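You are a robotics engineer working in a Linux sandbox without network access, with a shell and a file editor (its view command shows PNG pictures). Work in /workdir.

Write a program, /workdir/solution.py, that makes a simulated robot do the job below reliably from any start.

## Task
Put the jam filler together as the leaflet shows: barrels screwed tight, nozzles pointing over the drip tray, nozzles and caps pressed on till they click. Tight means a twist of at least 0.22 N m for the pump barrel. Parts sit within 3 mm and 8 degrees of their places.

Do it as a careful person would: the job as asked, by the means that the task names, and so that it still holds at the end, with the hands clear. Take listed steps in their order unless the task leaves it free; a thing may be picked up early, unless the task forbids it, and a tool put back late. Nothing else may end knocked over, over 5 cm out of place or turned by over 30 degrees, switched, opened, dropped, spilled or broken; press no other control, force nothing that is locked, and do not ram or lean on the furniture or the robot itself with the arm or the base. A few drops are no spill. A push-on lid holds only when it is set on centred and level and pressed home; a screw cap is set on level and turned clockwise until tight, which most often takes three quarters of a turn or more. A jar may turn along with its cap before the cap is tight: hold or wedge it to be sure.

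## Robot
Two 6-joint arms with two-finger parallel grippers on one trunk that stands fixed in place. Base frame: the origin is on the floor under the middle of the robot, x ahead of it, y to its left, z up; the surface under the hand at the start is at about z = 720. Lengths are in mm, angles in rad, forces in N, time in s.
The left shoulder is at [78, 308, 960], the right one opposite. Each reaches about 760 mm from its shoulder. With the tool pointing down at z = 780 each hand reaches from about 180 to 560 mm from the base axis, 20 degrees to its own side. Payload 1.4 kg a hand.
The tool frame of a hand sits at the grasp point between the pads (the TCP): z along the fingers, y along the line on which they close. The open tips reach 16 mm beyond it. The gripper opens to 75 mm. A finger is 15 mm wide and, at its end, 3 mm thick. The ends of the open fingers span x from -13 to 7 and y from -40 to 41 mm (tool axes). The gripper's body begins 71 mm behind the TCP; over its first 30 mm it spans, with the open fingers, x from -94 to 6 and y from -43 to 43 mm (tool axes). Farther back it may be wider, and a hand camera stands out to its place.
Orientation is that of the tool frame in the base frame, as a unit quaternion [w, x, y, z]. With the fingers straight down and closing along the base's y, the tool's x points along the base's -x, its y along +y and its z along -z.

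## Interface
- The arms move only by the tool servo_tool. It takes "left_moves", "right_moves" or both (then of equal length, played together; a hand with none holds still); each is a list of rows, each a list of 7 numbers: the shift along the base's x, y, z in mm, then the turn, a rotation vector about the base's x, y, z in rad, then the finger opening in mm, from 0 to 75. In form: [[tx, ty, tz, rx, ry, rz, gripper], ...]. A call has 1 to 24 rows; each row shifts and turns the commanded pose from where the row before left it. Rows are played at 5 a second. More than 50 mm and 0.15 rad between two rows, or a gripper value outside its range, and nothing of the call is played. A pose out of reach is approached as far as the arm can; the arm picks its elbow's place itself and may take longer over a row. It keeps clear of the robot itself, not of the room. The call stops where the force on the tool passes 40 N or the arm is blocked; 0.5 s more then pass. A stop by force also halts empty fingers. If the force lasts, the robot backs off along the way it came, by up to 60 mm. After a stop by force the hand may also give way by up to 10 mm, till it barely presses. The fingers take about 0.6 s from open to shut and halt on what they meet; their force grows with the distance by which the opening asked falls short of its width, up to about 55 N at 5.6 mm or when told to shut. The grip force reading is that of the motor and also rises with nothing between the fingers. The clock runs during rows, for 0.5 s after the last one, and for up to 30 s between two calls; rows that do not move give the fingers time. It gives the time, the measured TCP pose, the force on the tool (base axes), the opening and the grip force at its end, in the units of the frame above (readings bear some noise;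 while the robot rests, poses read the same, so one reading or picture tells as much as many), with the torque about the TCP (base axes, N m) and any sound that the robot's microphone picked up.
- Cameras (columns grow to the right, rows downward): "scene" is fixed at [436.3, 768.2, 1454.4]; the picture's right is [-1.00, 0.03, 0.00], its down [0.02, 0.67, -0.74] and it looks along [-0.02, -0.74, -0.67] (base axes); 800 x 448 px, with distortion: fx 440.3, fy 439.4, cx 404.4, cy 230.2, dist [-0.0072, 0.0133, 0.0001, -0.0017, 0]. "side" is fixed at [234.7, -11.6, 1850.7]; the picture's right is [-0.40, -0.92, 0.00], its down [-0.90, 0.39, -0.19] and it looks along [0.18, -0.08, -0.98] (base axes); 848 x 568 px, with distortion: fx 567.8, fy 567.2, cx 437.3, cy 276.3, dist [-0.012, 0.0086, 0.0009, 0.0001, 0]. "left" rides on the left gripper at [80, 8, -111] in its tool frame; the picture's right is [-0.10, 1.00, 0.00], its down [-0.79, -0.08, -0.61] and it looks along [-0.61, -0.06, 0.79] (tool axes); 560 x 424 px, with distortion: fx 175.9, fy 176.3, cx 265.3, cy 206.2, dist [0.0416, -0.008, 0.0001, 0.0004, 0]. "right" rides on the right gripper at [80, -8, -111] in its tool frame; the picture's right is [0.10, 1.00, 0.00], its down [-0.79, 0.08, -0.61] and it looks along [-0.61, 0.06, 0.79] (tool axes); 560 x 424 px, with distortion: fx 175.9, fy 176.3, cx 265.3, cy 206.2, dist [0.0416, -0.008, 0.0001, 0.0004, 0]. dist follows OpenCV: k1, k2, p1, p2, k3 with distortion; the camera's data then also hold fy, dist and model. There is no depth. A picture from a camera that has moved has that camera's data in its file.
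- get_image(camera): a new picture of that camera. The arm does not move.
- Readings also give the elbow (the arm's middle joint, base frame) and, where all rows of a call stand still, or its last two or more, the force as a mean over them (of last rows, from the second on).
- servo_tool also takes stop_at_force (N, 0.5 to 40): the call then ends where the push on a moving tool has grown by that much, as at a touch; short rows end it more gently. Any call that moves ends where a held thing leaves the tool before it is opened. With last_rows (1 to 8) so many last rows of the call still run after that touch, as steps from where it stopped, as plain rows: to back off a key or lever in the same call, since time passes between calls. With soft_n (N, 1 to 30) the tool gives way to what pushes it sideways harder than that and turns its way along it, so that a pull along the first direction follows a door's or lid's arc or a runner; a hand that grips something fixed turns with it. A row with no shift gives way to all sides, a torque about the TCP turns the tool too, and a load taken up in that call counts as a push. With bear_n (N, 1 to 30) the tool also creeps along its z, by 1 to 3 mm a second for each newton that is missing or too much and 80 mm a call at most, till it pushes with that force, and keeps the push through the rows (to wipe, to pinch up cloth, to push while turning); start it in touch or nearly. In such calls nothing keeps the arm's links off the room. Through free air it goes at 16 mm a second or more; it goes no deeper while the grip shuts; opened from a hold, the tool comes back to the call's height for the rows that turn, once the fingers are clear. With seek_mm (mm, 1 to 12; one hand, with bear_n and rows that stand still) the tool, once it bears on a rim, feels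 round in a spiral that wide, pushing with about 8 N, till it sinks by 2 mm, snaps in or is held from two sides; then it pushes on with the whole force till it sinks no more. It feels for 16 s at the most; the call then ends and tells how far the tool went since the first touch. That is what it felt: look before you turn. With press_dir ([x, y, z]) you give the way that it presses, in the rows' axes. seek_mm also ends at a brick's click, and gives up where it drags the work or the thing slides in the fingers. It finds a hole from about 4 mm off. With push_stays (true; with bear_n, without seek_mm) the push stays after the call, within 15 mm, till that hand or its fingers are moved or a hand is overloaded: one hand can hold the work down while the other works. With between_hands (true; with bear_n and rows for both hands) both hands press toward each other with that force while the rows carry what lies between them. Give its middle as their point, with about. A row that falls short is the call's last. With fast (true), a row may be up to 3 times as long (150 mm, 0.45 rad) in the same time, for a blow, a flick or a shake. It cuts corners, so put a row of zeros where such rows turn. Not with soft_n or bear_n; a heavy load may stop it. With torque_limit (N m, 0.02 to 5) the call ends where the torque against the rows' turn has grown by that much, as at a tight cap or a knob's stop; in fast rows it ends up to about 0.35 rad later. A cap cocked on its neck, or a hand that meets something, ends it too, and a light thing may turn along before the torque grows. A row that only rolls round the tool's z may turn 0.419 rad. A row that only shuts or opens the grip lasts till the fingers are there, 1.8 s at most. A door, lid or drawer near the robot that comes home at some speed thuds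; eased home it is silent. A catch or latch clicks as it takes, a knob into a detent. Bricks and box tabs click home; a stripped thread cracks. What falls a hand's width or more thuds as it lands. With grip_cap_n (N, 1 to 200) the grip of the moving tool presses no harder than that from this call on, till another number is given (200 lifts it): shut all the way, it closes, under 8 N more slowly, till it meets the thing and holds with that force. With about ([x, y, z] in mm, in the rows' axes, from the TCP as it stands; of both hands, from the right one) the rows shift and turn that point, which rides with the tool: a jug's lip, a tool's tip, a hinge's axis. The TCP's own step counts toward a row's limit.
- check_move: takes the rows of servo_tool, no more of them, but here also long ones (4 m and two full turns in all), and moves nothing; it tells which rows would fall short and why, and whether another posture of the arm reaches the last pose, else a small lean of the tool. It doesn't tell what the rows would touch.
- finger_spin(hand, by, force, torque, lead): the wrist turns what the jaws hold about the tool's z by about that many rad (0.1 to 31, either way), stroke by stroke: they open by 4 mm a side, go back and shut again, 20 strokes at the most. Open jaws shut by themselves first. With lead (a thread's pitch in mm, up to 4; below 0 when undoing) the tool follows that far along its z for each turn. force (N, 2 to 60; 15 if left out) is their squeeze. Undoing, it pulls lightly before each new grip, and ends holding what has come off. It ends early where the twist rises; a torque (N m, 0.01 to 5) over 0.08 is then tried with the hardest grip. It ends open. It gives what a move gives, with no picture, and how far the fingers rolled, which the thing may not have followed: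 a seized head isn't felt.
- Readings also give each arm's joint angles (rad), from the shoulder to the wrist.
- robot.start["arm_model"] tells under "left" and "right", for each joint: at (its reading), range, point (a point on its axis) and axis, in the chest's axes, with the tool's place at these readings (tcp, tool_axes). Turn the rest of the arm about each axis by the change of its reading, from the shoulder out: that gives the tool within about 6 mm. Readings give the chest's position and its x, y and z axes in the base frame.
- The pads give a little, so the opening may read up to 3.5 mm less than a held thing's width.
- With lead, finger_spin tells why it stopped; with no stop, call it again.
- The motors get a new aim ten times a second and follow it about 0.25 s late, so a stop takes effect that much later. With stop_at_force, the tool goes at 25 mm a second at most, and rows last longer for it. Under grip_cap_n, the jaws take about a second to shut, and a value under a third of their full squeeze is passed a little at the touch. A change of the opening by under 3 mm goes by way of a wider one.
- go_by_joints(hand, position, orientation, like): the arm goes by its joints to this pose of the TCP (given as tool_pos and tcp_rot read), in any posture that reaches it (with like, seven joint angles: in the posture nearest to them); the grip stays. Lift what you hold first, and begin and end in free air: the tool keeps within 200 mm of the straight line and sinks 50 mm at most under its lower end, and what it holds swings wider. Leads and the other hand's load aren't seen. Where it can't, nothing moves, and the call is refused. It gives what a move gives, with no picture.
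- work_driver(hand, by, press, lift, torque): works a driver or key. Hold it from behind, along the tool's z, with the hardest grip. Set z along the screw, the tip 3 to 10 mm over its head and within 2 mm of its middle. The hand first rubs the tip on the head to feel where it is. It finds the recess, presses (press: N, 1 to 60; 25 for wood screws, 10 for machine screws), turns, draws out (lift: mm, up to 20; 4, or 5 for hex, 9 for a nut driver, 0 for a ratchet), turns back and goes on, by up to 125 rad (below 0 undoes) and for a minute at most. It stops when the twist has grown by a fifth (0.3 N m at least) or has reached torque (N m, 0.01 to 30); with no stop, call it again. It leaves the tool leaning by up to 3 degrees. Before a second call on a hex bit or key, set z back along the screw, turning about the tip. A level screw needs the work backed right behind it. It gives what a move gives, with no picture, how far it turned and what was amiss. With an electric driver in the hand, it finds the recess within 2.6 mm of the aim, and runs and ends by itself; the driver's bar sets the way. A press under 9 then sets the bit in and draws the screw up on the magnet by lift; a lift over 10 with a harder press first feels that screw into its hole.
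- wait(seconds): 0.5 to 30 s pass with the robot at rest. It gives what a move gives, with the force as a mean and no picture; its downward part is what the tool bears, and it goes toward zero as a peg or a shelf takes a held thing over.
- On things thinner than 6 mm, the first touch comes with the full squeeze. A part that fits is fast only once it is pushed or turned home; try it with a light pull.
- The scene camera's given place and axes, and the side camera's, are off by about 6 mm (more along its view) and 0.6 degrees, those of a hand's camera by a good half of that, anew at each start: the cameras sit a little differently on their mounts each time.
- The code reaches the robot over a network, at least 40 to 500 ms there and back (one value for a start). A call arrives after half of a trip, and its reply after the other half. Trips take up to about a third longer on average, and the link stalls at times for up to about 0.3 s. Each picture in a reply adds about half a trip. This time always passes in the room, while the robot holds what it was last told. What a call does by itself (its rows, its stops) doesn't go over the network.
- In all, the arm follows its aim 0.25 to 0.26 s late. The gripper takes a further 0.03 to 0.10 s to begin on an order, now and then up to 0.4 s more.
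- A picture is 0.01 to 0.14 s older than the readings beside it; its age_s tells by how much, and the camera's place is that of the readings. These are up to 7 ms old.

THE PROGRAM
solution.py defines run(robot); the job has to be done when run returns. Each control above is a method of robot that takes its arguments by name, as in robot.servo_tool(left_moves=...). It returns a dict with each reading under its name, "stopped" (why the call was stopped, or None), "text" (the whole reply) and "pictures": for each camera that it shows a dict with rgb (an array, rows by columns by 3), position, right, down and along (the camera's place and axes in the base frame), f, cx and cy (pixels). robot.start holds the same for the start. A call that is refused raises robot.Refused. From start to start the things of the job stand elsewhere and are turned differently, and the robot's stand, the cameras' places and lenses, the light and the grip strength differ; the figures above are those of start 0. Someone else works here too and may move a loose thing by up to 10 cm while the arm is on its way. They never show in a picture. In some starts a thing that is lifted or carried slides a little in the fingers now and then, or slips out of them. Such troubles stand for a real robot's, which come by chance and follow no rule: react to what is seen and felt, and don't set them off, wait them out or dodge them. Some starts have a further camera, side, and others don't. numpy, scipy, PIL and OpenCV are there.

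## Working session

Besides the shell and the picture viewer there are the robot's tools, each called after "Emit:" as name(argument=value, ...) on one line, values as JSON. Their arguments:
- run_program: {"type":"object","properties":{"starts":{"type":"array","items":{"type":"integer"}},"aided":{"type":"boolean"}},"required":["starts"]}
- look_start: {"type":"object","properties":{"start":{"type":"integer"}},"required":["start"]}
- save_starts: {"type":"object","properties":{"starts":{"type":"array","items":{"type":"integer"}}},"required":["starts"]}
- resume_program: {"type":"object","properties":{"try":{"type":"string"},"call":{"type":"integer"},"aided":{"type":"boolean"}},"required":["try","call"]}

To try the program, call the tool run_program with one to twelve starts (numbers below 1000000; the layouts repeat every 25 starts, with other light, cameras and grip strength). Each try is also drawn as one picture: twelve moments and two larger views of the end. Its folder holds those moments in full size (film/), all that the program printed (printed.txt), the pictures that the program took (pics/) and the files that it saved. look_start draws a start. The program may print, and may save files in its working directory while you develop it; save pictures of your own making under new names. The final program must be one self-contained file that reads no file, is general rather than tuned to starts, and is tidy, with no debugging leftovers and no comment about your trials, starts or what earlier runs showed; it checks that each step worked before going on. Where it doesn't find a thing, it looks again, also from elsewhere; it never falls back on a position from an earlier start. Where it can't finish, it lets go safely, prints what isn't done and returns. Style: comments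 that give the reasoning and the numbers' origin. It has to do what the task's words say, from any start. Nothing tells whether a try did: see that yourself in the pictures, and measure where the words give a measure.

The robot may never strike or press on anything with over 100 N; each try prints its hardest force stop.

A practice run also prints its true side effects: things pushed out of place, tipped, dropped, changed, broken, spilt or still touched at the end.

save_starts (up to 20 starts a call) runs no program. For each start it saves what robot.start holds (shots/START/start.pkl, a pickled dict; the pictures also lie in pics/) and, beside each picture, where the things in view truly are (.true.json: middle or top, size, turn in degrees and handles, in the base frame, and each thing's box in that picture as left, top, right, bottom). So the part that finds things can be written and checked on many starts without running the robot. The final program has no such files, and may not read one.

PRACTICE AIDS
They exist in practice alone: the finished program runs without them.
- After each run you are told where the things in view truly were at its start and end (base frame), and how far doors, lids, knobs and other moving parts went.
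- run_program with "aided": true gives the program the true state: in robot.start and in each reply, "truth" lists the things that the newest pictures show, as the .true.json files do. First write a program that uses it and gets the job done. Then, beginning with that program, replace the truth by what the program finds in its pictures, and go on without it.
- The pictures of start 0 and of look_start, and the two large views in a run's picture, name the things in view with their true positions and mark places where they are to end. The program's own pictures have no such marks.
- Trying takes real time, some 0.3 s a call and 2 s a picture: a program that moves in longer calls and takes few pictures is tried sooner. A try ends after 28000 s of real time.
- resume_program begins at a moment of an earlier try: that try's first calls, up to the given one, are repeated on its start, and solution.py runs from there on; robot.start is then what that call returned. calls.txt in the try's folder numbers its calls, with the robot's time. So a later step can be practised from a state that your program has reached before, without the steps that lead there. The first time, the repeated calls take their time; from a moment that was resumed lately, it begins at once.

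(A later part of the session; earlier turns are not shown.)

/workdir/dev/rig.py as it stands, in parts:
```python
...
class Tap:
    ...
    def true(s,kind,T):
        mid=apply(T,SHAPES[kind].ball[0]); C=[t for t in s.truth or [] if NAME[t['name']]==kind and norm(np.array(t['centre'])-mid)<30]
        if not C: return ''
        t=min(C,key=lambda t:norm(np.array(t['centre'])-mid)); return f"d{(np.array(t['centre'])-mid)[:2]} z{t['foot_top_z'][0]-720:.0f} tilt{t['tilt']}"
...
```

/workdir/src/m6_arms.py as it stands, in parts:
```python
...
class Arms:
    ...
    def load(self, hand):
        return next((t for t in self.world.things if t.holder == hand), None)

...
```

```bash
cd /workdir; cat src/m6_arms.py src/m7_sight.py src/m8_job.py
```

```text
from m5_plan import *  #DEV


# --------------------------------------------------------------------------
# Driving the robot
# --------------------------------------------------------------------------

class Trouble(Exception):
    """A step didn't work out."""


TRIM = np.array([7.0] * 3 + [0.05] * 3)       # twice the most that friction keeps the tool from its command


def park_pose(hand):
    """Drawn in over the robot's own edge of the table, clear of the other arm's work and of the walls."""
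    return shift(240, 330 * SIDE[hand], 990) @ tool(0, 0)


class Arms:
    """Moves the hands to true poses, and keeps the world model up with what the robot reads and sees."""

    def __init__(self, robot):
        self.robot, self.world = robot, World()
        self.reading = {}
        self.note(robot.start)
        self.command = dict(self.reading)       # rows count from the commanded pose, so it is kept track of
        self.adrift = set()                     # the hands whose commanded pose is only guessed
        self.opening = dict.fromkeys(HANDS, 75.0)
        for hand in HANDS:
            self.world.mount[hand] = inv(self.reading[hand]) @ camera_pose(robot.start["pictures"][hand])

    def note(self, reply):
        self.reply = reply
        for hand in HANDS:
            self.reading[hand] = pose = shift(reply[hand + "_tool_pos"])
            pose[:3, :3] = Rotation.from_quat(np.roll(reply[hand + "_tcp_rot"], -1)).as_matrix()
            self.world.read(hand, pose)
            self.world.width[hand] = reply[hand + "_width"]
        return reply

    def load(self, hand):
        return next((t for t in self.world.things if t.holder == hand), None)

    def play(self, hand, poses, opening=None, **options):
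        """Play commanded poses, one a row. Returns why that was stopped, or None."""
        self.opening[hand] = self.opening[hand] if opening is None else float(opening)
        for i in range(0, len(poses), 24):
            way = np.array([self.command[hand], *poses[i:i + 24]])
            before = self.reading[hand], self.reply["time_s"], hand in self.adrift  #DEV
            rows = [[*step, self.opening[hand]] for step in between(way[:-1], way[1:]).round(5).tolist()]
            self.note(self.robot.servo_tool(**{hand + "_moves": rows}, **options))
            self.command[hand] = way[-1]
            self.robot.moved(hand, way, before, self.reading[hand], self.reply, options)  #DEV
            if self.reply["stopped"] or "bear_n" in options or "out of reach" in self.reply["text"]:
                self.command[hand] = self.reading[hand]
                self.adrift.add(hand)
            if self.reply["stopped"]:
                return self.reply["stopped"]

    def follow(self, hand, corners, pace=35.0, **options):
        """Go through joint angles by rows of pace mm at most, easing into each corner since the arm lags."""
        poses, q = [], inverse(hand, self.command[hand])[0]
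        for goal in corners:
            fine = forward(hand, np.linspace(q, goal, 21))
            steps = between(fine[:-1], fine[1:])
            size = 20 * max(norm(steps[:, :3]).max() / pace, norm(steps[:, 3:]).max() / 0.13)
            if size > 0.01 or goal is corners[-1]:
                count = int(size) + 1
                shares = np.r_[np.arange(1, count), count - 0.3, count] / count
                poses += list(forward(hand, q + shares[:, None] * (goal - q)))
            q = goal
        return self.play(hand, poses, **options)

    def line(self, hand, pose, pace=20.0, **options):
        """Go straight to a true pose. Returns why that was stopped, or None."""
        q, room = self.world.joints_for(hand, pose)
        if room < -0.12:
            raise Trouble(f"the {hand} hand can't reach there")
        start, goal = self.command[hand], forward(hand, q)
        step = between(start, goal)
        count = int(max(norm(step[:3]) / pace, norm(step[3:]) / 0.1)) + 1
        return self.play(hand, [stepped(start, step * (i + 1) / count) for i in range(count)], **options)

    def home_in(self, hand, pose, points, tolerance, trim=np.zeros(6)):
        """Bring these points of the tool to where the pose has them. Friction leaves the joints 2 to 4 mm
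        short, so the command goes beyond the pose by a trim, which is returned. Adding more than half of
        the miss each time makes the joints hunt."""
        for _ in range(8):
            self.go(hand, stepped(pose, trim), pace=6)
            now = self.world.tool(hand)
            miss = apply(pose, points) - apply(now, points)
            if norm(miss * (1, 1, 0.5)).max() < tolerance:
                break
            spin = 0.45 * between(now, pose)[3:]
            lever = pose[:3, :3] @ np.mean(points, 0)
            trim = np.clip(trim + np.r_[0.45 * miss.mean(0) - np.cross(spin, lever), spin], -TRIM, TRIM)
        self.robot.log("    home", _ + 1, miss.round(1).tolist(), trim[:3])  #DEV
        return trim

    def go(self, hand, pose, **options):
        """Go straight to a true pose, where nothing should stop the hand."""
        stopped = self.line(hand, pose, **options)
        if stopped:
            raise Trouble(f"the {hand} hand was stopped: {stopped}")

    def rise(self, hand, height, **options):
        """Go straight up, and back toward the shoulder where the arm is too short for that."""
        pose = shift(0, 0, height) @ self.world.tool(hand)
        self.go(hand, self.world.pose_at(hand, within_reach(self.world, hand, pose, 0.02)), **options)
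        self.anchor(hand)

    def stay(self, hand, rows=1, **options):
        return self.play(hand, [self.command[hand]] * rows, **options)

    def anchor(self, hand):
        """Make the commanded pose known again; go_by_joints alone takes an absolute one. Free air only."""
        if hand in self.adrift:
            pose = self.command[hand]
            self.note(self.robot.go_by_joints(
                hand=hand, position=pose[:3, 3].tolist(),
                orientation=np.roll(Rotation.from_matrix(pose[:3, :3]).as_quat(), 1).tolist(),
                like=np.insert(inverse(hand, pose)[0], 2, 0).tolist()))
            self.adrift.discard(hand)

    def travel(self, hand, pose, opening=None):
        """Go to a true pose over everything that stands about."""
        load = self.load(hand)
        wide = self.world.width[hand] if load else max(self.opening[hand], opening or 0)
        corners = route(self.world, hand, pose, wide, load)
        stopped = self.follow(hand, list(corners[1:]), opening=opening)
        if stopped:
            raise Trouble(f"the {hand} hand was stopped on its way: {stopped}")
        self.anchor(hand)

    def park(self, hand):
        if norm((self.world.tool(hand) - park_pose(hand))[:3, 3]) > 60:
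            self.travel(hand, park_pose(hand))

    def picture(self, camera):
        return self.world.new_view(camera, self.robot.get_image(camera=camera)["pictures"][camera])

    def look(self, camera):
        """Take a picture in. Returns for each thing how much of its outline is due and the share found."""
        view = self.picture(camera)
        seen = self.world.take_in(view)
        self.view = view  #DEV
        if view.slot is not None:
            self.world.drop_slot(view)
        return seen or {}
from m6_arms import *  #DEV


# --------------------------------------------------------------------------
# Keeping track of things
# --------------------------------------------------------------------------

class Sight:
    def __init__(self, arms):
        self.arms, self.world = arms, arms.world
        self.base, self.seen = None, {}

    def tell(self, part):  #DEV
        return "part %.0f/%.2f base %.0f/%.2f" % (*self.seen.get(part, (0, 0)), *self.seen.get(self.base, (0, 0)))  #DEV

    def look(self, camera):
        self.seen = self.arms.look(camera)

    def touched(self, held=None):
        """After a touch the base, which stands loose, may have slid, and so may a part in the fingers."""
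        self.world.doubt(self.base, [0.7, 0.7, 0, 0, 0, 0.005])
        if held:
            self.world.doubt(held, [0.7, 0.2, 0.7, 0.01, 0.03, 0.01], FINGERTIPS)

    def confirm(self, hand, part):
        if part.holder is None:
            self.world.doubt(part, [1, 1, 0, 0, 0, 0.01])
        self.look(hand)
        if self.seen.get(part, (0, 0))[1] < 0.55: self.arms.robot.log("  LOW", part.kind, self.tell(part))  #DEV

    def check_hold(self, hand, part):
        self.world.doubt(part, [0.2, 0.05, 0.2, 0.002, 0.01, 0.002], FINGERTIPS)
        self.look(hand)
        if self.seen.get(part, (0, 0))[1] < 0.55: self.arms.robot.log("  LOW held", part.kind, self.tell(part))  #DEV
from m7_sight import *  #DEV


# --------------------------------------------------------------------------
# The job
# --------------------------------------------------------------------------

# A step of the leaflet: the part, its place on the base, and the heights of its foot over the table
# when it sits, when it first meets what it goes into, and when it is let go.
Step = namedtuple("Step", "kind at seat entry free")
STEPS = ([Step("tray", (-89.0, 0.0), 11, 17, 12)]
         + [Step("nozzle", at, 46, 59, 46) for at in NOZZLE_SOCKETS]
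         + [Step("valve", at, 44.5, 66, 57) for at in NECKS]     # lower down the fingers would wedge in the neck
         + [Step("ring", at, 44.5, 66, 46.5) for at in NECKS]
         + [Step("barrel", at, 52.5, 66, 61.5) for at in NECKS]
         + [Step("piston", at, 66.5, 122.5, 70) for at in NECKS]
         + [Step("bar", (0.0, 0.0), 141, 164.5, 142)]
         + [Step("cap", at, 149, 164.5, 149) for at in NECKS]
         + [Step("hopper", HOPPER_SOCKET, 45, 64, 46), Step("follower", HOPPER_SOCKET, 85, 163, 100),
            Step("lid", HOPPER_SOCKET, 156, 163, 156)])
CLICKS = ("nozzle", "cap")
ROD_TIP = (0.0, 0.0, 98.0)
DOWNWARD = [0, 0, -1]
FULL_GRIP = 200


class Job:
    def __init__(self, robot):
        self.arms = Arms(robot)
        self.world, self.sight = self.arms.world, Sight(self.arms)
        self.fitted = {}            # step: the part that sits there

    # ---- where things belong

    def seated(self, kind, at=None):
        return [part for step, part in self.fitted.items() if step.kind == kind and at in (None, step.at)]

    def place(self, step, height):
        """The part's pose in the base's frame with its foot at this height. Pistons and hopper have play,
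        so what goes onto them is aimed at them as they stand."""
        if step.kind in ("bar", "cap"):
            tips = [apply(p.pose, ROD_TIP) for p in self.seated("piston", step.at if step.kind == "cap" else None)]
            along = tips[0] - tips[-1]
            return shift(*np.mean(tips, 0)[:2], height) @ turn(2, np.arctan2(along[1], along[0]))
        if step.kind in ("follower", "lid"):
            hopper = self.seated("hopper")[0].pose
            return shift(*apply(hopper, (0, 0, height - hopper[2, 3]))[:2], height)
        return shift(*step.at, height) @ turn(2, np.pi / 2 if step.kind == "tray" else 0)

    def goal(self, step, height):
        return self.world.pose(self.sight.base) @ self.place(step, height)

    def on_base(self, part):
        return inv(self.world.pose(self.sight.base)) @ self.world.pose(part)

    def report(self, tag, step, part):  #DEV
        T = self.on_base(part); d = between(self.place(step, T[2, 3]), T); r = self.arms.reply; h = part.holder  #DEV
        self.arms.robot.log(f"  {tag} t{r['time_s']:.0f} off{d[:2]} z{T[2, 3]:.1f} lean{np.degrees(T[:2, 2])}" + ("" if part.kind in ROUND else f" yaw{np.degrees(wrap(2 * d[5]) / 2):.1f}"), self.sight.tell(part), f"F{r[h + '_ft_force']} w{r[h + '_width']}" if h in HANDS else "", r.get("heard", ""), "|", self.arms.robot.true(part.kind, self.world.pose(part)))  #DEV

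    # ---- taking up

    def take(self, part, plan):
        arms, world, hand, grip = self.arms, self.world, plan.hand, plan.grip

        def above(height):
            return shift(0, 0, height) @ world.pose(part) @ plan.take @ grip.pose

        arms.park(other_hand(hand))
        arms.travel(hand, above(50), grip.opening)
        self.sight.confirm(hand, part)
        arms.go(hand, above(16))
        self.sight.confirm(hand, part)
        arms.home_in(hand, above(0), [FINGERTIPS], 1.6)
        arms.stay(hand, opening=0, grip_cap_n=FULL_GRIP)
        # The pads give, so the opening reads up to 3.5 mm less than the part's width.
        if not max(grip.width - 4, 0.8) < world.width[hand] < grip.width + 3:
            self.let_go(hand, part, grip.opening)
            raise Trouble(f"the {part.kind} wasn't gripped as meant")
        # The pads have centred the part and turned it parallel to themselves; the rest of its pose is as it was.
        meant, found = inv(grip.pose), inv(world.tool(hand)) @ world.pose(part) @ plan.take
        held = apply(grip.pose, FINGERTIPS)
        pivot = apply(found, held) * (1, 0, 1)
        pose = turn(1, between(meant, found)[4]) @ meant
        world.put(part, hand, shift(pivot - apply(pose, held)) @ pose, np.zeros(6))
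        world.doubt(part, [1, 0.4, 1, 0.02, 0.03, 0.02], pivot)
        arms.rise(hand, 45)
        self.sight.check_hold(hand, part)

    def let_go(self, hand, part, opening):
        self.arms.stay(hand, opening=min(opening, 75))
        if part.holder == hand:
            self.world.hand_over(part, None)
        self.arms.rise(hand, 45)

    # ---- setting in

    def bring(self, step, part, hand, grip):
        """Carry the part over its place. Returns which of its twins is to be set in."""
        held = Grip(inv(part.pose), *grip[1:])
        site = Site(self.world, hand, part, self.goal(step, step.free), self.headroom(step), [held])
        cost, twin = site.best(0, grip.release)
        if not np.isfinite(cost):
            raise Trouble(f"the {part.kind} can't be set in as it is held")
        self.arms.travel(hand, self.goal(step, step.entry + 22) @ twin @ inv(part.pose))
        self.sight.check_hold(hand, part)
        return twin

    @staticmethod
    def headroom(step):
        return max(step.entry + 22 - step.free, 35)

    def enter(self, step, part, hand, twin):
        """Get the part past the rim. All fits have about a millimetre of play, so the aim has to be better
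        than that. If it catches, back off and aim anew; every other time, feel round for the hole as well.
        Returns the command's trim."""
        arms, world = self.arms, self.world

        def aim(height):
            return self.goal(step, height) @ twin @ inv(part.pose)

        def sunk():
            return step.entry - self.on_base(part)[2, 3]

        ends = [(-60.0, 0, 0), (60.0, 0, 0)] if step.kind == "bar" else [(0.0, 0, 0)]
        deep = min(8, step.entry - step.free + 3)
        for attempt in range(6):
            arms.go(hand, aim(step.entry + 8), pace=8)
            arms.anchor(hand)
            self.sight.check_hold(hand, part)
            trim = arms.home_in(hand, aim(step.entry + 3.5), apply(part.pose, ends), 1.5)
            self.sight.check_hold(hand, part)
            trim = arms.home_in(hand, aim(step.entry + 2.5), apply(part.pose, ends), 0.7, trim)
            self.report("aimed", step, part)  #DEV
            arms.go(hand, stepped(aim(step.entry - deep), trim), pace=3)
            self.report("pushed", step, part)  #DEV
            heard = arms.reply.get("heard", "")
            # A rim that holds the part up bends the arm, which the motors read as 2 mm of way.
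            if sunk() < 3.5 and attempt % 2:
                arms.stay(hand, 3, bear_n=4, seek_mm=4, press_dir=DOWNWARD)
                heard += arms.reply.get("heard", "")
                trim = np.zeros(6)
                self.report("sought", step, part)  #DEV
            self.sight.touched(part)
            if sunk() > 3.5 or "snap" in heard:
                return trim, heard
            for piston in self.seated("piston") if step.kind in ("bar", "cap") else ():
                world.doubt(piston, [0.5, 0.5, 0, 0.01, 0.01, 0])
        raise Trouble(f"the {part.kind} doesn't go in")

    def press(self, step, part, hand):
        """Press the part down till it clicks."""
        for force in (14, 20, 28):
            self.arms.stay(hand, 8, bear_n=force, press_dir=DOWNWARD)
            self.report(f"pressed {force}", step, part)  #DEV
            if "snap" in self.arms.reply.get("heard", ""):
                return
        raise Trouble(f"the {part.kind} doesn't click")

    def set_in(self, step, part, hand, grip):
        arms, world = self.arms, self.world
        twin = self.bring(step, part, hand, grip)
        self.arms.robot.checkpoint(self, f"{STEPS.index(step)}a", step=step, part=part, hand=hand, grip=grip, twin=twin)  #DEV
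        trim, heard = self.enter(step, part, hand, twin)
        if step.kind in CLICKS:
            if "snap" not in heard:
                self.press(step, part, hand)
        elif step.free < step.entry - 8:
            arms.line(hand, stepped(self.goal(step, step.free - 1) @ twin @ inv(part.pose), trim), pace=5, stop_at_force=9)
            self.report("lowered", step, part)  #DEV
        # The hand is to rest where it is, or it would spring aside as it opens.
        arms.line(hand, world.tool(hand))
        if step.kind == "barrel":
            self.sight.check_hold(hand, part)
            self.report("on neck", step, part)  #DEV
            self.screw(step, part, hand, grip)
        else:
            arms.stay(hand, opening=grip.release)
        world.put(part, self.sight.base, self.place(step, step.seat) @ twin, [1, 1, 1.5, 0.02, 0.02, 0.03])
        self.sight.touched()
        arms.rise(hand, 40)
        self.sight.look(hand)
        self.report("left", step, part)  #DEV
        self.fitted[step] = part

    # ---- screwing

    def stroke_plan(self, step, part, hand):
        """The grip with which this hand can turn the barrel farthest in one stroke, and the headings
        at which the stroke begins and ends."""
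        ways, best = grips("barrel"), (-np.inf, None, 0, 0)
        site = Site(self.world, hand, part, self.goal(step, step.seat), 12, ways)
        headings = wrap(yaw_of(twins("barrel")))
        order = np.argsort(headings)
        for i, grip in enumerate(ways):
            free = site.costs[i] < 2.4
            if free.any():
                free[free] = clearance(self.world, hand, site.poses[0, i, free], site.q[0, i, free], grip.opening, part) > 3
                for run in np.split(order, np.flatnonzero(~free[order])):
                    run = headings[run[free[run]]]
                    if len(run) > 3:
                        middle, half = (run[0] + run[-1]) / 2, min((run[-1] - run[0]) / 2, 1.2)
                        best = max(best, (2 * half - abs(grip.tilt), grip, middle + half, middle - half), key=lambda b: b[0])
        if best[1] is None:
            raise Trouble("no room to turn the barrel")
        return best[1:]

    def screw(self, step, part, hand, held):
        """Turn the barrel down, stroke by stroke. The arms reach it only leaning, so the whole hand swings
        round its axis. It is tight when the twist stops two strokes running."""
        arms, world = self.arms, self.world
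        grip, first, last = self.stroke_plan(step, part, hand)

        def at(heading):
            # 2 mm deeper in the pads than for carrying, lest its corners wedge it out at their edge
            return self.goal(step, part.pose[2, 3]) @ turn(2, heading) @ shift(2, 0, 0) @ grip.pose

        def heading():
            return yaw_of(inv(self.goal(step, 0)) @ world.tool(hand) @ inv(grip.pose))

        def swing(to, **options):
            angles = np.linspace(heading(), to, int(abs(to - heading()) / 0.12) + 2)[1:]
            return arms.play(hand, [forward(hand, world.joints_for(hand, at(a))[0]) for a in angles], **options)

        arms.stay(hand, opening=held.opening)
        world.put(part, self.sight.base, self.place(step, step.free), [0.3, 0.3, 1, 0.005, 0.005, 0])
        stops = 0
        for _ in range(int(30 / (first - last)) + 4):       # the thread has three turns; allow for half as much again
            arms.go(hand, at(heading()))
            if swing(first):
                raise Trouble("the hand was stopped beside the barrel")
            arms.anchor(hand)
            world.doubt(part, [0, 0, 1.2, 0, 0, 0])
            self.sight.touched()
            self.sight.confirm(hand, part)
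            arms.go(hand, at(first))
            # The pads slip at about 0.4 N m under 22 N, which spares the thread and doesn't turn the base along.
            arms.stay(hand, 3, opening=0, grip_cap_n=22)
            stopped = swing(last, torque_limit=0.26)
            self.report(f"stroke {np.degrees(first - heading()):.0f} M{arms.reply[hand + '_torque'][2]} {(stopped or '')[30:70]}", step, part)  #DEV
            arms.stay(hand, opening=grip.opening)
            stops = stops + 1 if stopped and part.pose[2, 3] < step.seat + 2.5 else 0
            if stops == 2:
                return
        raise Trouble("the barrel doesn't get tight")

    # ---- the whole

    def fit_part(self, step):
        world = self.world
        loose = [t for t in world.things if t.kind == step.kind and t not in self.fitted.values()]
        plans = [(best_plan(world, t, world.pose(t), self.goal(step, step.free), self.headroom(step)), t) for t in loose]
        plan, part = min(plans, key=lambda p: p[0].cost)
        self.arms.robot.log(f"### {STEPS.index(step)} {step.kind} {plan.hand} tilt {np.degrees(plan.grip.tilt):.0f} cost {plan.cost:.1f} at", world.pose(part)[:3, 3])  #DEV
        self.take(part, plan)
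        self.set_in(step, part, plan.hand, plan.grip)
```

```bash
cd /workdir; cat dev/rig.py dev/util.py dev/calls.py dev/t3.py dev/t4.py; python dev/calls.py runs/016_start0 516
```

```text
"""dev helpers for running on the robot: call log, checkpoints, truth"""
from util import *
from m8_job import *
import os,json
class Tap:
    def __init__(s,robot,n0=0):
        s.r=robot; s.start=robot.start; s.Refused=robot.Refused; s.n=n0; s.f=open('calls.pkl','wb'); s.truth=robot.start.get('truth'); s.t=open('log.txt','w',buffering=1)
        pickle.dump(('start',{},s.slim(robot.start)),s.f)
    def slim(s,r):
        r=dict(r); r['pictures']={c:{k:v for k,v in p.items() if k!='rgb'} for c,p in r.get('pictures',{}).items()}; return r
    def __getattr__(s,name):
        def call(**k):
            r=getattr(s.r,name)(**k); s.n+=1; pickle.dump((name,k,s.slim(r)),s.f); s.f.flush()
            if r.get('truth'): s.truth=r['truth']
            return r
        return call
    def moved(s,h,way,before,read,r,opt):
        with open('moves.pkl','ab') as f: pickle.dump((s.n,h,way,before,read,r['time_s'],r[h+'_ft_force'],r['stopped'],opt,r[h+'_width']),f)
    def checkpoint(s,job,name,**extra):
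        A=job.arms; A.robot=None; A.__dict__.pop('view',None); rp=A.reply; A.reply=s.slim(rp); A.world.__dict__.pop('last',None)
        pickle.dump((job,s.n,extra),open(f'cp_{name}.pkl','wb')); A.robot=s; A.reply=rp; s.log('== cp',name)
    def true(s,kind,T):
        mid=apply(T,SHAPES[kind].ball[0]); C=[t for t in s.truth or [] if NAME[t['name']]==kind and norm(np.array(t['centre'])-mid)<30]
        if not C: return ''
        t=min(C,key=lambda t:norm(np.array(t['centre'])-mid)); return f"d{(np.array(t['centre'])-mid)[:2]} z{t['foot_top_z'][0]-720:.0f} tilt{t['tilt']}"
    def log(s,*a): print(s.n,*a,file=s.t)
def sounds(r):
    import re
    return [l[:110].replace('the commanded pose is now the measured one','').replace('tool went since the first touch','went') for l in r['text'].split('\n') if not re.match(r'(time_s|left|right|chest|truth|stopped)',l) and l.strip()]
def restore(robot,path):
    job,n,extra=pickle.load(open(path,'rb')); job.arms.robot=Tap(robot,n)
    for t in job.world.things: t.shape=SHAPES[t.kind]
    return job,extra
LOOSE=[8,8,.3,.003,.003,.08]
def truth_init(A):
    w=A.world; R=A.robot
    for h in HANDS: A.follow(h,[inverse(h,shift(0,0,0)@park_pose(h))[0]])
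    V=[]; tr={}
    for t in R.start['truth']: tr[t['name'],tuple(t['centre'])]=t
    for c in ('scene','side'):
        if c in R.start['pictures']:
            V.append(A.picture(c))
            for t in R.truth: tr[t['name'],tuple(t['centre'])]=t
    T=candidates(w,V,'base',(400,650,-200,250),1)[0][1]; b=np.round((T[:2,3]-(15,0))/50)*50+(15,0)
    base=w.put(Thing('base',None),None,on_table(*b),[4,4,.3,.002,.002,.02]); w.things.append(Thing('room',np.eye(4),base))
    tp=true_poses(tr.values()); noz=[T for k,T in tp if k=='nozzle']; hop=[T for k,T in tp if k=='hopper']
    Rk=on_table(*hop[0][:2,3],yaw_of(noz[0])); w.put(Thing('rack',None),None,Rk,[2,2,.3,.002,.002,.02])
    tp=[x for x in tp if x[0]!='nozzle']+[('nozzle',Rk@shift(*a,10)) for a in NOZZLE_HOLDERS]
    for k,T in tp: w.put(Thing(k,None),None,T,[1,1,.3,.003,.003,.02])
    for v in V:
        w.fit(v,spreads=(8,5,3,2,1.3,.9)); w.drop_slot(v)
    for h,p,hd,tl in (('left',(340,330,960),0,-.1),('left',(440,400,925),.35,.15),('left',(450,130,920),-.3,.2),('left',None,0,0),('right',(340,-280,960),0,-.1),('right',(430,-110,935),.35,.15),('right',(420,-340,930),-.3,.1)):
        if p is None: A.park(h); continue
        A.follow(h,[inverse(h,shift(p)@tool(hd,tl))[0]]); s=A.look(h); R.log('survey',h,bool(s))
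    return base
def rel_truth(A,kind,near):
    """true pose of the thing of this kind nearest to a point"""
    C=[t for t in A.robot.truth if NAME[t['name']]==kind]
    if not C: return 'not in view'
    t=min(C,key=lambda t:norm(np.array(t['centre'])-near)); return f"c{t['centre']} z{t['foot_top_z']} yaw{t['yaw']} tilt{t['tilt']}"
import sys; sys.path.insert(0,'/workdir/src')
from m4_find import *
import pickle,time
np.set_printoptions(precision=1,suppress=True,linewidth=170)
NAME={'drip tray':'tray','pump valve':'valve','seal ring':'ring','piston':'piston','push bar':'bar','jam hopper':'hopper','follower plate':'follower','hopper lid':'lid','pump barrel':'barrel','piston cap':'cap','filling nozzle':'nozzle'}
def true_poses(truth):
    out=[]
    for t in truth:
        k=NAME[t['name']]; c=t['centre']; T=shift(c[0],c[1],t['foot_top_z'][0])@turn(2,np.radians(t['yaw']))
        if k=='nozzle': T=T@turn(2,np.pi/2)@shift(26.5,0,0)
        out.append((k,T))
    return out
def reading_pose(r,h):
    w,x,y,z=r[h+'_tcp_rot']; T=shift(r[h+'_tool_pos']); T[:3,:3]=Rotation.from_quat([x,y,z,w]).as_matrix(); return T
def overlay(w,view,scale=2,box=None,gain=None):
    e,miss,steep,things=w.last
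    im=np.clip(view.rgb*(gain or 135/np.median(view.rgb)),0,255).astype(np.uint8)
    im=cv2.resize(im,None,fx=scale,fy=scale,interpolation=cv2.INTER_CUBIC)
    for p,m,s in zip(e.uv,miss,steep):
        cv2.circle(im,tuple(((p+.5)*scale*8-4).astype(int)),9,(0,255,0) if abs(m)<.8 and s>.035 else (255,0,255),-1,cv2.LINE_AA,3)
    if box: im=im[box[1]*scale:box[3]*scale,box[0]*scale:box[2]*scale]
    return im
def save(fn,ims,cols=2):
    if not isinstance(ims,list): ims=[ims]; cols=1
    H=max(i.shape[0] for i in ims);W=max(i.shape[1] for i in ims)
    ims=[np.pad(i,((0,H-i.shape[0]),(0,W-i.shape[1]),(0,0))) for i in ims]; ims+=[ims[0]*0]*(-len(ims)%cols)
    cv2.imwrite(fn,np.vstack([np.hstack(ims[i:i+cols]) for i in range(0,len(ims),cols)])[:,:,::-1])
class EdgeStats:
    """regress edge offsets on the two face normals, per edge group"""
    def __init__(s): s.D={}
    def add(s,w,v,maxd=330):
        e,miss,steep,things=w.last; idx=e.columns[7]
        lum=lookup(v.image,e.uv-e.normal*1.2).mean(1)-lookup(v.image,e.uv+e.normal*1.2).mean(1)
        for i,t in enumerate(things):
            T=w.pose(t); R=T[:3,:3]; eye=apply(inv(T),v.pose[:3,3])
            for k in np.flatnonzero((e.owner==i)&(norm(e.point-v.pose[:3,3])<maxd)):
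                row=t.shape.edges[idx[k]]; f1,f2=row[6:9],row[9:12]; g=e.gradient[k]@R; s_=eye-row[:3]
                cr=row[14]==0 and s_@f1>0 and s_@f2>0
                s.D.setdefault((str(t.kind if isinstance(t.kind,str) else t.kind[0]),t.shape.labels[idx[k]].split(' [')[0],'cr' if cr else 'si'),[]).append((miss[k],steep[k],e.weight[k],g@f1,g@f2,norm(g),lum[k],row[14]))
    def report(s,only=None):
        for key in sorted(s.D):
            if only and key[0] not in only: continue
            A=np.array(s.D[key]); m,st,wt=A[:,:3].T
            if wt.sum()<12: continue
            X=A[:,3:5] if A[0,7]==0 and key[2]=='cr' else A[:,3:6] if A[0,7]==0 else A[:,5:6]; x=np.zeros(X.shape[1]); ok=st>.03
            for _ in range(8):
                r=m-X@x; W=wt*ok/(1+(r/.6)**2)**2; x=np.linalg.solve(X.T@(X*W[:,None])+np.eye(len(x))*2,X.T@(W*m))
            print(f"{key[0]:8}{key[1]:22}{key[2]} n{wt.sum():5.0f} hit {np.average(ok&(abs(m)<.8),weights=wt):.2f}>{np.average(ok&(abs(r)<.8),weights=wt):.2f} med {np.median(abs(r[ok])) if ok.any() else 9:.2f} st {np.median(st):.2f} lum {np.median(A[:,6]):+.2f}/{np.mean(A[:,6]>0):.1f} fix",np.array2string(x,precision=1))
def ortho(v,z,x0,x1,y0,y1,res):
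    xs=np.arange(x1,x0,-res);ys=np.arange(y1,y0,-res)
    X=np.stack([xs[:,None]+0*ys[None],ys[None]+0*xs[:,None],np.full((len(xs),len(ys)),float(z))],-1)
    im=np.clip(lookup(v.image,v.project(X)[0])*130,0,255).astype(np.uint8).copy()
    for x in range(-(-x0//100)*100,x1,100): cv2.line(im,(0,int((x1-x)/res)),(8,int((x1-x)/res)),(255,255,0)); cv2.putText(im,str(x),(10,int((x1-x)/res)+4),0,.35,(255,255,0))
    for y in range(-(-y0//100)*100,y1,100): cv2.line(im,(int((y1-y)/res),0),(int((y1-y)/res),8),(255,255,0)); cv2.putText(im,str(y//100),(int((y1-y)/res)-6,20),0,.35,(255,255,0))
    return im
import pickle,sys,glob,numpy as np
def load(run):
    f=open(glob.glob(f'/workdir/runs/{run}*')[0]+'/calls.pkl','rb'); L=[]
    try:
        while 1: L.append(pickle.load(f))
    except Exception: pass
    return L
if __name__=='__main__':
    L=load(sys.argv[1])
    for i in range(int(sys.argv[2]),int(sys.argv[3]) if len(sys.argv)>3 else (0 if int(sys.argv[2])<0 else len(L))):
        n,k,r=L[i]; h='left' if 'left_moves' in k or k.get('hand')=='left' else 'right'
        if n=='get_image': print(i,n,k['camera']); continue
        m=np.array(k.get(h+'_moves',[[0]*7]))
        print(i,n[:5],h[0],len(m),m[:,:6].sum(0).round(1),m[-1,6],{a:b for a,b in k.items() if 'moves' not in a and n=='servo_tool'},'t',r['time_s'],r[h+'_tool_pos'],'F',r[h+'_ft_force'],'M',r[h+'_torque'],'w',r[h+'_width'],r[h+'_grasp_force'],(r['stopped'] or '')[:110],r.get('heard',''))
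from util import *
def start_world(st):
    w=World()
    for h in HANDS:
        T=reading_pose(st,h); w.read(h,T); w.width[h]=75; w.mount[h]=inv(T)@camera_pose(st['pictures'][h])
    return w
def truth_of(st):
    tp=true_poses(st['truth']); hop=[T for k,T in tp if k=='hopper'][0]; noz=[T for k,T in tp if k=='nozzle'][0]
    return tp+[('rack',shift(hop[0,3],hop[1,3],720)@turn(2,yaw_of(noz)))]
def show(kind,C,tp):
    out=''
    for sc,T,s0 in C:
        d=min([norm(T[:2,3]-U[:2,3]) for k,U in tp if k==kind]+[999])
        out+=f' {"*" if d<14 else ""}{sc:.2f}/{s0:.2f}'+(f'({T[0,3]:.0f},{T[1,3]:.0f},{np.degrees(yaw_of(T)):.0f})' if kind in('base','leaflet') else '')
    return kind+out
if __name__=='__main__':
  for s in sys.argv[1:]:
    D=pickle.load(open(f'../runs/008_start{s}/log.pkl','rb')); st=D['start']; w=start_world(st); tp=truth_of(st)
    V=[w.new_view(c,st['pictures'][c]) for c in ('scene','side') if c in st['pictures']]
    for l in D['L']:
        if l['cam'] in HANDS: break
        for h in HANDS: w.read(h,reading_pose(l['read'],h))
        V.append(w.new_view(l['cam'],l['pic']))
    print('start',s,len(V)); t0=time.time(); out=[]
    for kind in COUNT:
        if kind in('leaflet','barrel'): continue
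        out.append(show(kind,candidates(w,V,kind,(400,650,-200,250) if kind=='base' else REACHABLE,COUNT[kind]),tp)+f' [{time.time()-t0:.1f}]')
    print(' | '.join(out))
from t3 import *
from m8_job import *
import json
B=pickle.load(open('bases.pkl','rb'))
def truth_world(s):
    st=pickle.load(open(f'../shots/{s}/start.pkl','rb')); w=start_world(st)
    tr={}
    for c in st['pictures']:
        J=json.load(open(f'../shots/{s}/pics/000_{c}.true.json'))
        for t in (J if isinstance(J,list) else J['things']): tr[t['name'],tuple(t['centre'])]=t
    st['truth']=list(tr.values())
    b=B[s][:2,3]; b=np.round((b-(15,0))/50)*50+(15,0)
    base=w.put(Thing('base',None),None,on_table(*b),[1]*6); w.things.append(Thing('room',np.eye(4),base))
    tp=true_poses(st['truth']); noz=[T for k,T in tp if k=='nozzle']; hop=[T for k,T in tp if k=='hopper']
    if hop:
        R=on_table(*hop[0][:2,3],yaw_of(noz[0]) if noz else 0); w.put(Thing('rack',None),None,R,[1]*6)
        tp=[x for x in tp if x[0]!='nozzle']+[('nozzle',R@shift(*a,10)) for a in NOZZLE_HOLDERS]
    for k,T in tp: w.put(Thing(k,None),None,T,[1]*6)
    for h in HANDS: w.read(h,shift(215,330*SIDE[h],1000)@tool(0,0))
    return w,base
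if __name__=='__main__':
  for s in map(int,sys.argv[1:]):
    w,base=truth_world(s); out=f'{s} {base.pose[:2,3]}'; t0=time.time()
    for st in STEPS:
        kind=st.kind; pl=lambda z: shift(*st.at,z)@turn(2,np.pi/2*(kind in('tray','bar'))); C=[t for t in w.things if t.kind==kind and t.holder is None]
        if not C: w.put(Thing(kind,None),base,pl(st.seat),[1]*6); out+=f' {kind[:3]}?'; continue
        P=[(best_plan(w,t,w.pose(t),base.pose@pl(st.free),Job.headroom(st)),t) for t in C]; p,t=min(P,key=lambda x:x[0].cost)
        out+=f' {kind[:3]}'+(f'{p.hand[0].upper()}{np.degrees(p.grip.tilt):.0f}/{p.cost:.0f}' if np.isfinite(p.cost) else 'XXX%s'%w.pose(t)[:2,3].round())
        t.holder,t.pose=base,pl(st.seat)
    print(out,f'[{time.time()-t0:.0f}s]',flush=True)Traceback (most recent call last):
  File "/workdir/dev/calls.py", line 9, in <module>
    L=load(sys.argv[1])
  File "/workdir/dev/calls.py", line 3, in load
    f=open(glob.glob(f'/workdir/runs/{run}*')[0]+'/calls.pkl','rb'); L=[]
           ~~~~~~~~~~~~~~~~~~~~~~~~~~~~~~~~~~^^^
IndexError: list index out of range
```

```bash
cd /workdir; python dev/calls.py 016 515; ls runs/016_start0/pics | tail -8; head -c 3500 runs/016_start0/log.txt
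```

```text
515 get_image right
516 servo r 16 [-1.656e+02  6.120e+01 -1.102e+02 -1.000e-01  5.000e-01 -5.000e-01] 75.0 {} t 733.3 [341.6, -54.0, 795.0] F [0.1, -0.2, 2.1] M [0.0, 0.06, 0.06] w 75.0 0.1  
517 get_image right
518 servo r 2 [  2.4   1.6 -33.    0.   -0.   -0. ] 75.0 {} t 734.9 [346.3, -52.7, 761.2] F [-0.7, 0.9, 1.3] M [-0.02, 0.06, 0.04] w 75.0 0.0  
519 get_image right
520 servo r 3 [ -0.1   0.1 -15.8   0.    0.   -0. ] 75.0 {} t 736.7 [346.6, -50.7, 745.7] F [-0.8, -1.2, 1.4] M [-0.03, 0.01, 0.06] w 75.0 0.1  
521 servo r 1 [0. 0. 0. 0. 0. 0.] 0.0 {'grip_cap_n': 200} t 738.3 [347.4, -51.1, 745.5] F [-1.1, 0.3, 4.6] M [-0.26, 0.09, -0.03] w 63.4 55.1  
522 servo r 1 [0. 0. 0. 0. 0. 0.] 75.0 {} t 739.4 [347.0, -51.4, 745.1] F [-1.3, -0.6, 1.7] M [-0.04, 0.02, 0.01] w 75.1 0.0  
523 servo r 3 [ 0.2  0.5 45.8 -0.   0.   0. ] 75.0 {} t 740.6 [349.6, -48.0, 789.7] F [0.8, -0.6, -1.4] M [0.03, 0.02, 0.04] w 75.1 0.2  
557_right.json
557_right.png
565_right.json
565_right.png
567_right.json
567_right.png
569_right.json
569_right.png
6 survey left True
8 survey left True
10 survey left True
13 survey right True
15 survey right True
17 survey right True
17 == cp 0
17 ### 0 tray right tilt 0 cost 3.3 at [ 427.5 -444.9  720. ]
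19   LOW tray part 44/0.36 base 5/0.83
21   LOW tray part 41/0.51 base 1/0.25
22     home 1 [[1.0, -0.2, -1.5]] [0. 0. 0.]
27 == cp 0a
31     home 2 [[-0.5, 1.3, -0.4]] [-0.5  0.8 -0.7]
40     home 8 [[0.4, -1.2, 0.3]] [-0.9  0.1  0.2]
40   aimed t54 off[-0.4  1.2] z19.2 lean[0.2 0. ] yaw0.4 part 29/0.86 base 121/0.75 F[1.9, 1.6, -0.1] w1.9  | d[-0.7 -2.3] z20 tilt0
41   pushed t56 off[-0.4  0.3] z10.5 lean[0.2 0. ] yaw0.2 part 29/0.86 base 121/0.75 F[0.4, 0.4, 0.0] w1.9  | d[-0.7 -1.4] z12 tilt0
45   left t59 off[-1.2 -0.8] z8.9 lean[-0.1  1. ] yaw-0.3 part 42/0.95 base 169/0.78   | d[ 0.2 -0.4] z11 tilt0
45 == cp 1
45 ### 1 nozzle right tilt 30 cost 2.4 at [ 582.6 -354.6  729.2]
50     home 1 [[0.6, -0.8, -1.7]] [0. 0. 0.]
55 == cp 1a
61     home 4 [[1.0, 0.8, 1.1]] [-0.5  2.7  0. ]
63     home 1 [[0.5, -0.2, 0.9]] [-0.5  2.7  0. ]
63   aimed t86 off[-0.5  0.2] z60.6 lean[-0.2 -0.1] yaw-0.3 part 36/0.94 base 153/0.74 F[-2.9, -3.1, 0.4] w19.4  | 
64   pushed t88 off[1.4 1.3] z53.5 lean[-0.6 -0.1] yaw-0.3 part 36/0.94 base 153/0.74 F[-0.5, -0.5, 2.8] w19.4  | 
65   pressed 14 t90 off[1.  1.5] z43.4 lean[-0.6 -0.3] yaw-0.3 part 36/0.94 base 153/0.74 F[-4.9, -4.4, 16.9] w19.4 snap | 
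70   left t94 off[0.4 0.2] z45.4 lean[ 0.2 -0. ] yaw0.2 part 45/0.84 base 162/0.78   | 
70 == cp 2
70 ### 2 nozzle right tilt 35 cost 2.7 at [ 557.2 -247.6  729.7]
76     home 2 [[0.9, -0.9, -0.3]] [ 0.2 -0.7 -0.6]
81   LOW held nozzle part 32/0.54 base 125/0.74
81 == cp 2a
86     home 3 [[0.6, -0.6, -0.1]] [ 1.4  1.1 -0.9]
91     home 4 [[-0.5, 0.4, 0.1]] [-0.3 -0.1 -1.8]
91   aimed t118 off[ 0.5 -0.4] z61.4 lean[-0.2  0.1] yaw-0.1 part 32/0.83 base 115/0.70 F[-1.9, -2.1, -0.2] w19.7  | d[-1.1  1.4] z62 tilt0
92   pushed t119 off[ 0.7 -1.4] z52.8 lean[-0.1  0.2] yaw-0.3 part 32/0.83 base 115/0.70 F[-0.9, 0.1, 2.6] w19.7  | d[-1.3  1.3] z54 tilt1
93   pressed 14 t121 off[ 0.6 -1.8] z44.2 lean[-0.2  0.7] yaw-0.3 part 32/0.83 base 115/0.70 F[-5.4, -1.1, 17.5] w19.7 snap | d[-1.1  1.5] z46 tilt1
98   left t125 off[ 0.7 -0.3] z45.4 lean[0.2 0.3] yaw-0.2 part 44/0.81 base 120/0.78   | d[-1.4  0.4] z46 tilt1
98 == cp 3
98 ### 3 valve left tilt 50 cost 7.5 at [653.2  60.8 719.8]
105     home 2 [[-1.0, 0.4, -0.6]] [ 0.9 -0.6 -0.5]
110 == cp 3a
115     home 3 [[0.5, -0.2, -0.2]] [ 1.5 -0.7 -0.1]
118     home 2 [[-0.2, -0.2, -0.1]] [ 1.8 -0.8 -0.3]
118   aimed t153 off[0.2 0.2] z68.6 lean[-0.3 -0.1] part 20/0.98 base 97/0.60 F[-2.1, 1.7, 1.1] w12.1  | d[-1.1  0.9] z69 tilt2
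119   pushed t155 off[1.6 0.3] z58.2 lean[-0.2 -0.2] part 20/0.98 base 97/0.60 F[0.0, -0.2, 1.5] w12.1  | d[-1.5  0.7] z59 tilt2
120   lowered t156 off[ 1.7 -0.2] z57.1 lean[-0.3 -0.1] part 20/0.98 base 97/0.60 F[0.5, 0.4, 2.1] w12.1  | d[-0.6  1.2] z58 tilt2
124   left t159 off[0.4 0.6] z44.1 lean[0.2 0.2] part 9/0.71 base 97/0.79   | d[ 0.9 -0. ] z45 tilt0
124 == cp 4
124 ### 4 valve left tilt 45 cost 6.8 at [650.6 127.5 720.1]
135     home 7 [[-0.3, 0.6, 0.7]] [-0.9 -1.3  3.3]
140 == cp 4a
144     home 2 [[0.4, 0.6, -1.4]] [ 0.5  0.1 -1.3]
153     home 8 [[-0.3, -0.0, -0.0]] [-1.5  1.2 -1.1]
153   aimed t189 off[0.3 0. ] z68.5 lean[-0.1 -0.1] part 22/0.70 base 99/0.77 F[0.0, -0.1, -0.7] w12.1  | d[-1.6  1.6] z69 tilt2
154   pushed t191 off[ 0.4 -1.1] z61.5 lean[-0.   0.1] part 22/0.70 base 99/0.77 F[-0.4, 
```

```bash
cd /workdir; python - <<'E'
import cv2,numpy as np
a=[cv2.resize(cv2.imread(f'runs/016_start0/pics/{n}_right.png'),None,fx=1.6,fy=1.6,interpolation=cv2.INTER_CUBIC) for n in (567,569)]
cv2.imwrite('/tmp/a.png',np.hstack(a))
E
tail -8 runs/016_start0/calls.txt; ls runs/016_start0/film
```

```text
516 733.3 s servo_tool
517 733.4 s get_image
518 734.9 s servo_tool
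519 735.1 s get_image
520 736.7 s servo_tool
521 738.3 s servo_tool
522 739.4 s servo_tool
523 740.6 s servo_tool
00_0s.png
01_33s.png
02_59s.png
03_99s.png
04_126s.png
05_182s.png
06_226s.png
07_313s.png
08_391s.png
09_546s.png
10_641s.png
11_741s.png
```

View /tmp/a.png

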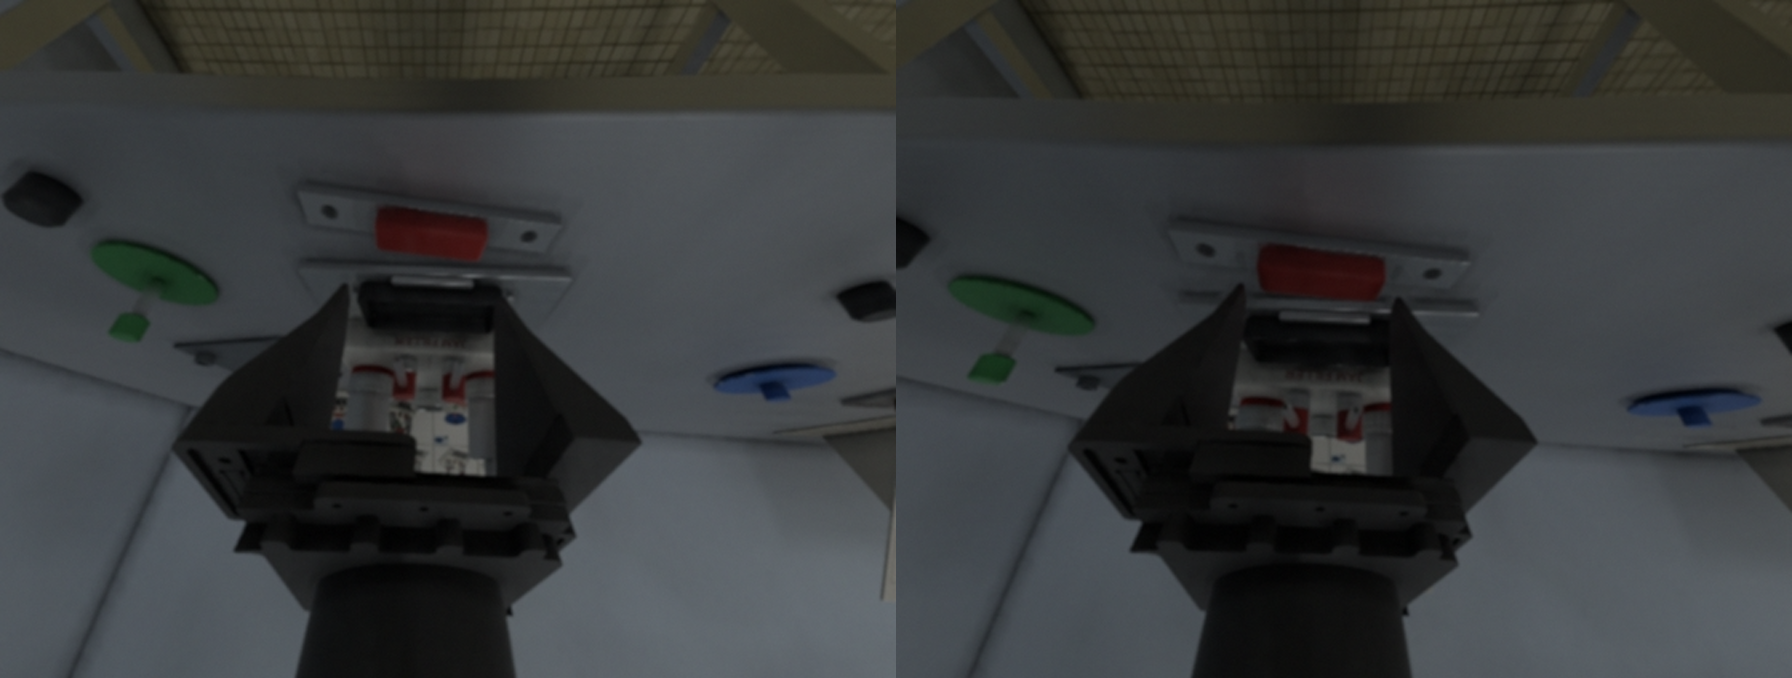

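```bash
cd /workdir; python - <<'E'
import cv2,numpy as np
im=cv2.imread('runs/016_start0/pics/569_right.png')[120:220,160:380]
a=cv2.resize(np.clip(im*1.9,0,255).astype(np.uint8),None,fx=6,fy=6,interpolation=cv2.INTER_CUBIC)
cv2.imwrite('/tmp/a.png',a)
E
python - <<'E'
import json
J=json.load(open('/workdir/shots/0/pics/000_scene.true.json'))
for t in (J if isinstance(J,list) else J['things']): print(t)
E
```

```text
{'name': 'drip tray', 'centre': [428.0, -446.0, 729.0], 'size': [110.0, 50.0, 18.0], 'yaw': 161.0, 'tilt': 0, 'foot_top_z': [720.0, 738.0], 'box': [375, 131, 413, 149]}
{'name': 'pump valve', 'centre': [651.0, 127.0, 730.0], 'size': [23.0, 23.0, 20.0], 'yaw': 143.0, 'tilt': 0, 'foot_top_z': [720.0, 740.0], 'box': [289, 275, 300, 287]}
{'name': 'seal ring', 'centre': [562.0, 221.0, 724.0], 'size': [46.0, 46.0, 8.0], 'yaw': 20.0, 'tilt': 0, 'foot_top_z': [720.0, 728.0], 'box': [320, 306, 343, 327]}
{'name': 'piston', 'centre': [477.0, 92.0, 769.0], 'size': [33.0, 33.0, 98.0], 'yaw': -19.0, 'tilt': 0, 'foot_top_z': [720.0, 818.0], 'box': [367, 237, 383, 275]}
{'name': 'pump valve', 'centre': [653.0, 61.0, 730.0], 'size': [23.0, 23.0, 20.0], 'yaw': 76.0, 'tilt': 0, 'foot_top_z': [720.0, 740.0], 'box': [292, 252, 303, 264]}
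{'name': 'seal ring', 'centre': [642.0, 222.0, 724.0], 'size': [46.0, 46.0, 8.0], 'yaw': -45.0, 'tilt': 0, 'foot_top_z': [720.0, 728.0], 'box': [280, 308, 304, 328]}
{'name': 'piston', 'centre': [580.0, 140.0, 769.0], 'size': [33.0, 33.0, 98.0], 'yaw': 22.0, 'tilt': 0, 'foot_top_z': [720.0, 818.0], 'box': [318, 254, 334, 293]}
{'name': 'push bar', 'centre': [349.0, -51.0, 732.0], 'size': [150.0, 22.0, 24.0], 'yaw': -97.0, 'tilt': 0, 'foot_top_z': [720.0, 744.0], 'box': [423, 204, 433, 229]}
{'name': 'jam hopper', 'centre': [643.0, -284.0, 787.0], 'size': [91.0, 91.0, 118.0], 'yaw': -77.0, 'tilt': 0, 'foot_top_z': [728.0, 846.0], 'box': [296, 126, 333, 169]}
{'name': 'follower plate', 'centre': [419.0, -278.0, 750.0], 'size': [80.0, 80.0, 60.0], 'yaw': 171.0, 'tilt': 0, 'foot_top_z': [720.0, 780.0], 'box': [384, 154, 412, 182]}
{'name': 'hopper lid', 'centre': [578.0, 357.0, 736.0], 'size': [96.0, 96.0, 32.0], 'yaw': -137.0, 'tilt': 0, 'foot_top_z': [720.0, 752.0], 'box': [288, 353, 342, 404]}
{'name': 'pump barrel', 'centre': [674.0, -129.0, 755.0], 'size': [47.0, 47.0, 70.0], 'yaw': -10.0, 'tilt': 0, 'foot_top_z': [720.0, 790.0], 'box': [288, 182, 310, 214]}
{'name': 'piston cap', 'centre': [410.0, 259.0, 731.0], 'size': [23.0, 23.0, 22.0], 'yaw': -8.0, 'tilt': 0, 'foot_top_z': [720.0, 742.0], 'box': [402, 321, 414, 336]}
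{'name': 'filling nozzle', 'centre': [531.0, -253.0, 747.0], 'size': [21.0, 74.0, 34.0], 'yaw': -77.0, 'tilt': 0, 'foot_top_z': [730.0, 764.0], 'box': [343, 165, 371, 176]}
{'name': 'pump barrel', 'centre': [347.0, 246.0, 755.0], 'size': [47.0, 47.0, 70.0], 'yaw': -29.0, 'tilt': 0, 'foot_top_z': [720.0, 790.0], 'box': [427, 297, 451, 335]}
{'name': 'piston cap', 'centre': [340.0, -274.0, 731.0], 'size': [23.0, 23.0, 22.0], 'yaw': 107.0, 'tilt': 0, 'foot_top_z': [720.0, 742.0], 'box': [422, 165, 430, 176]}
```

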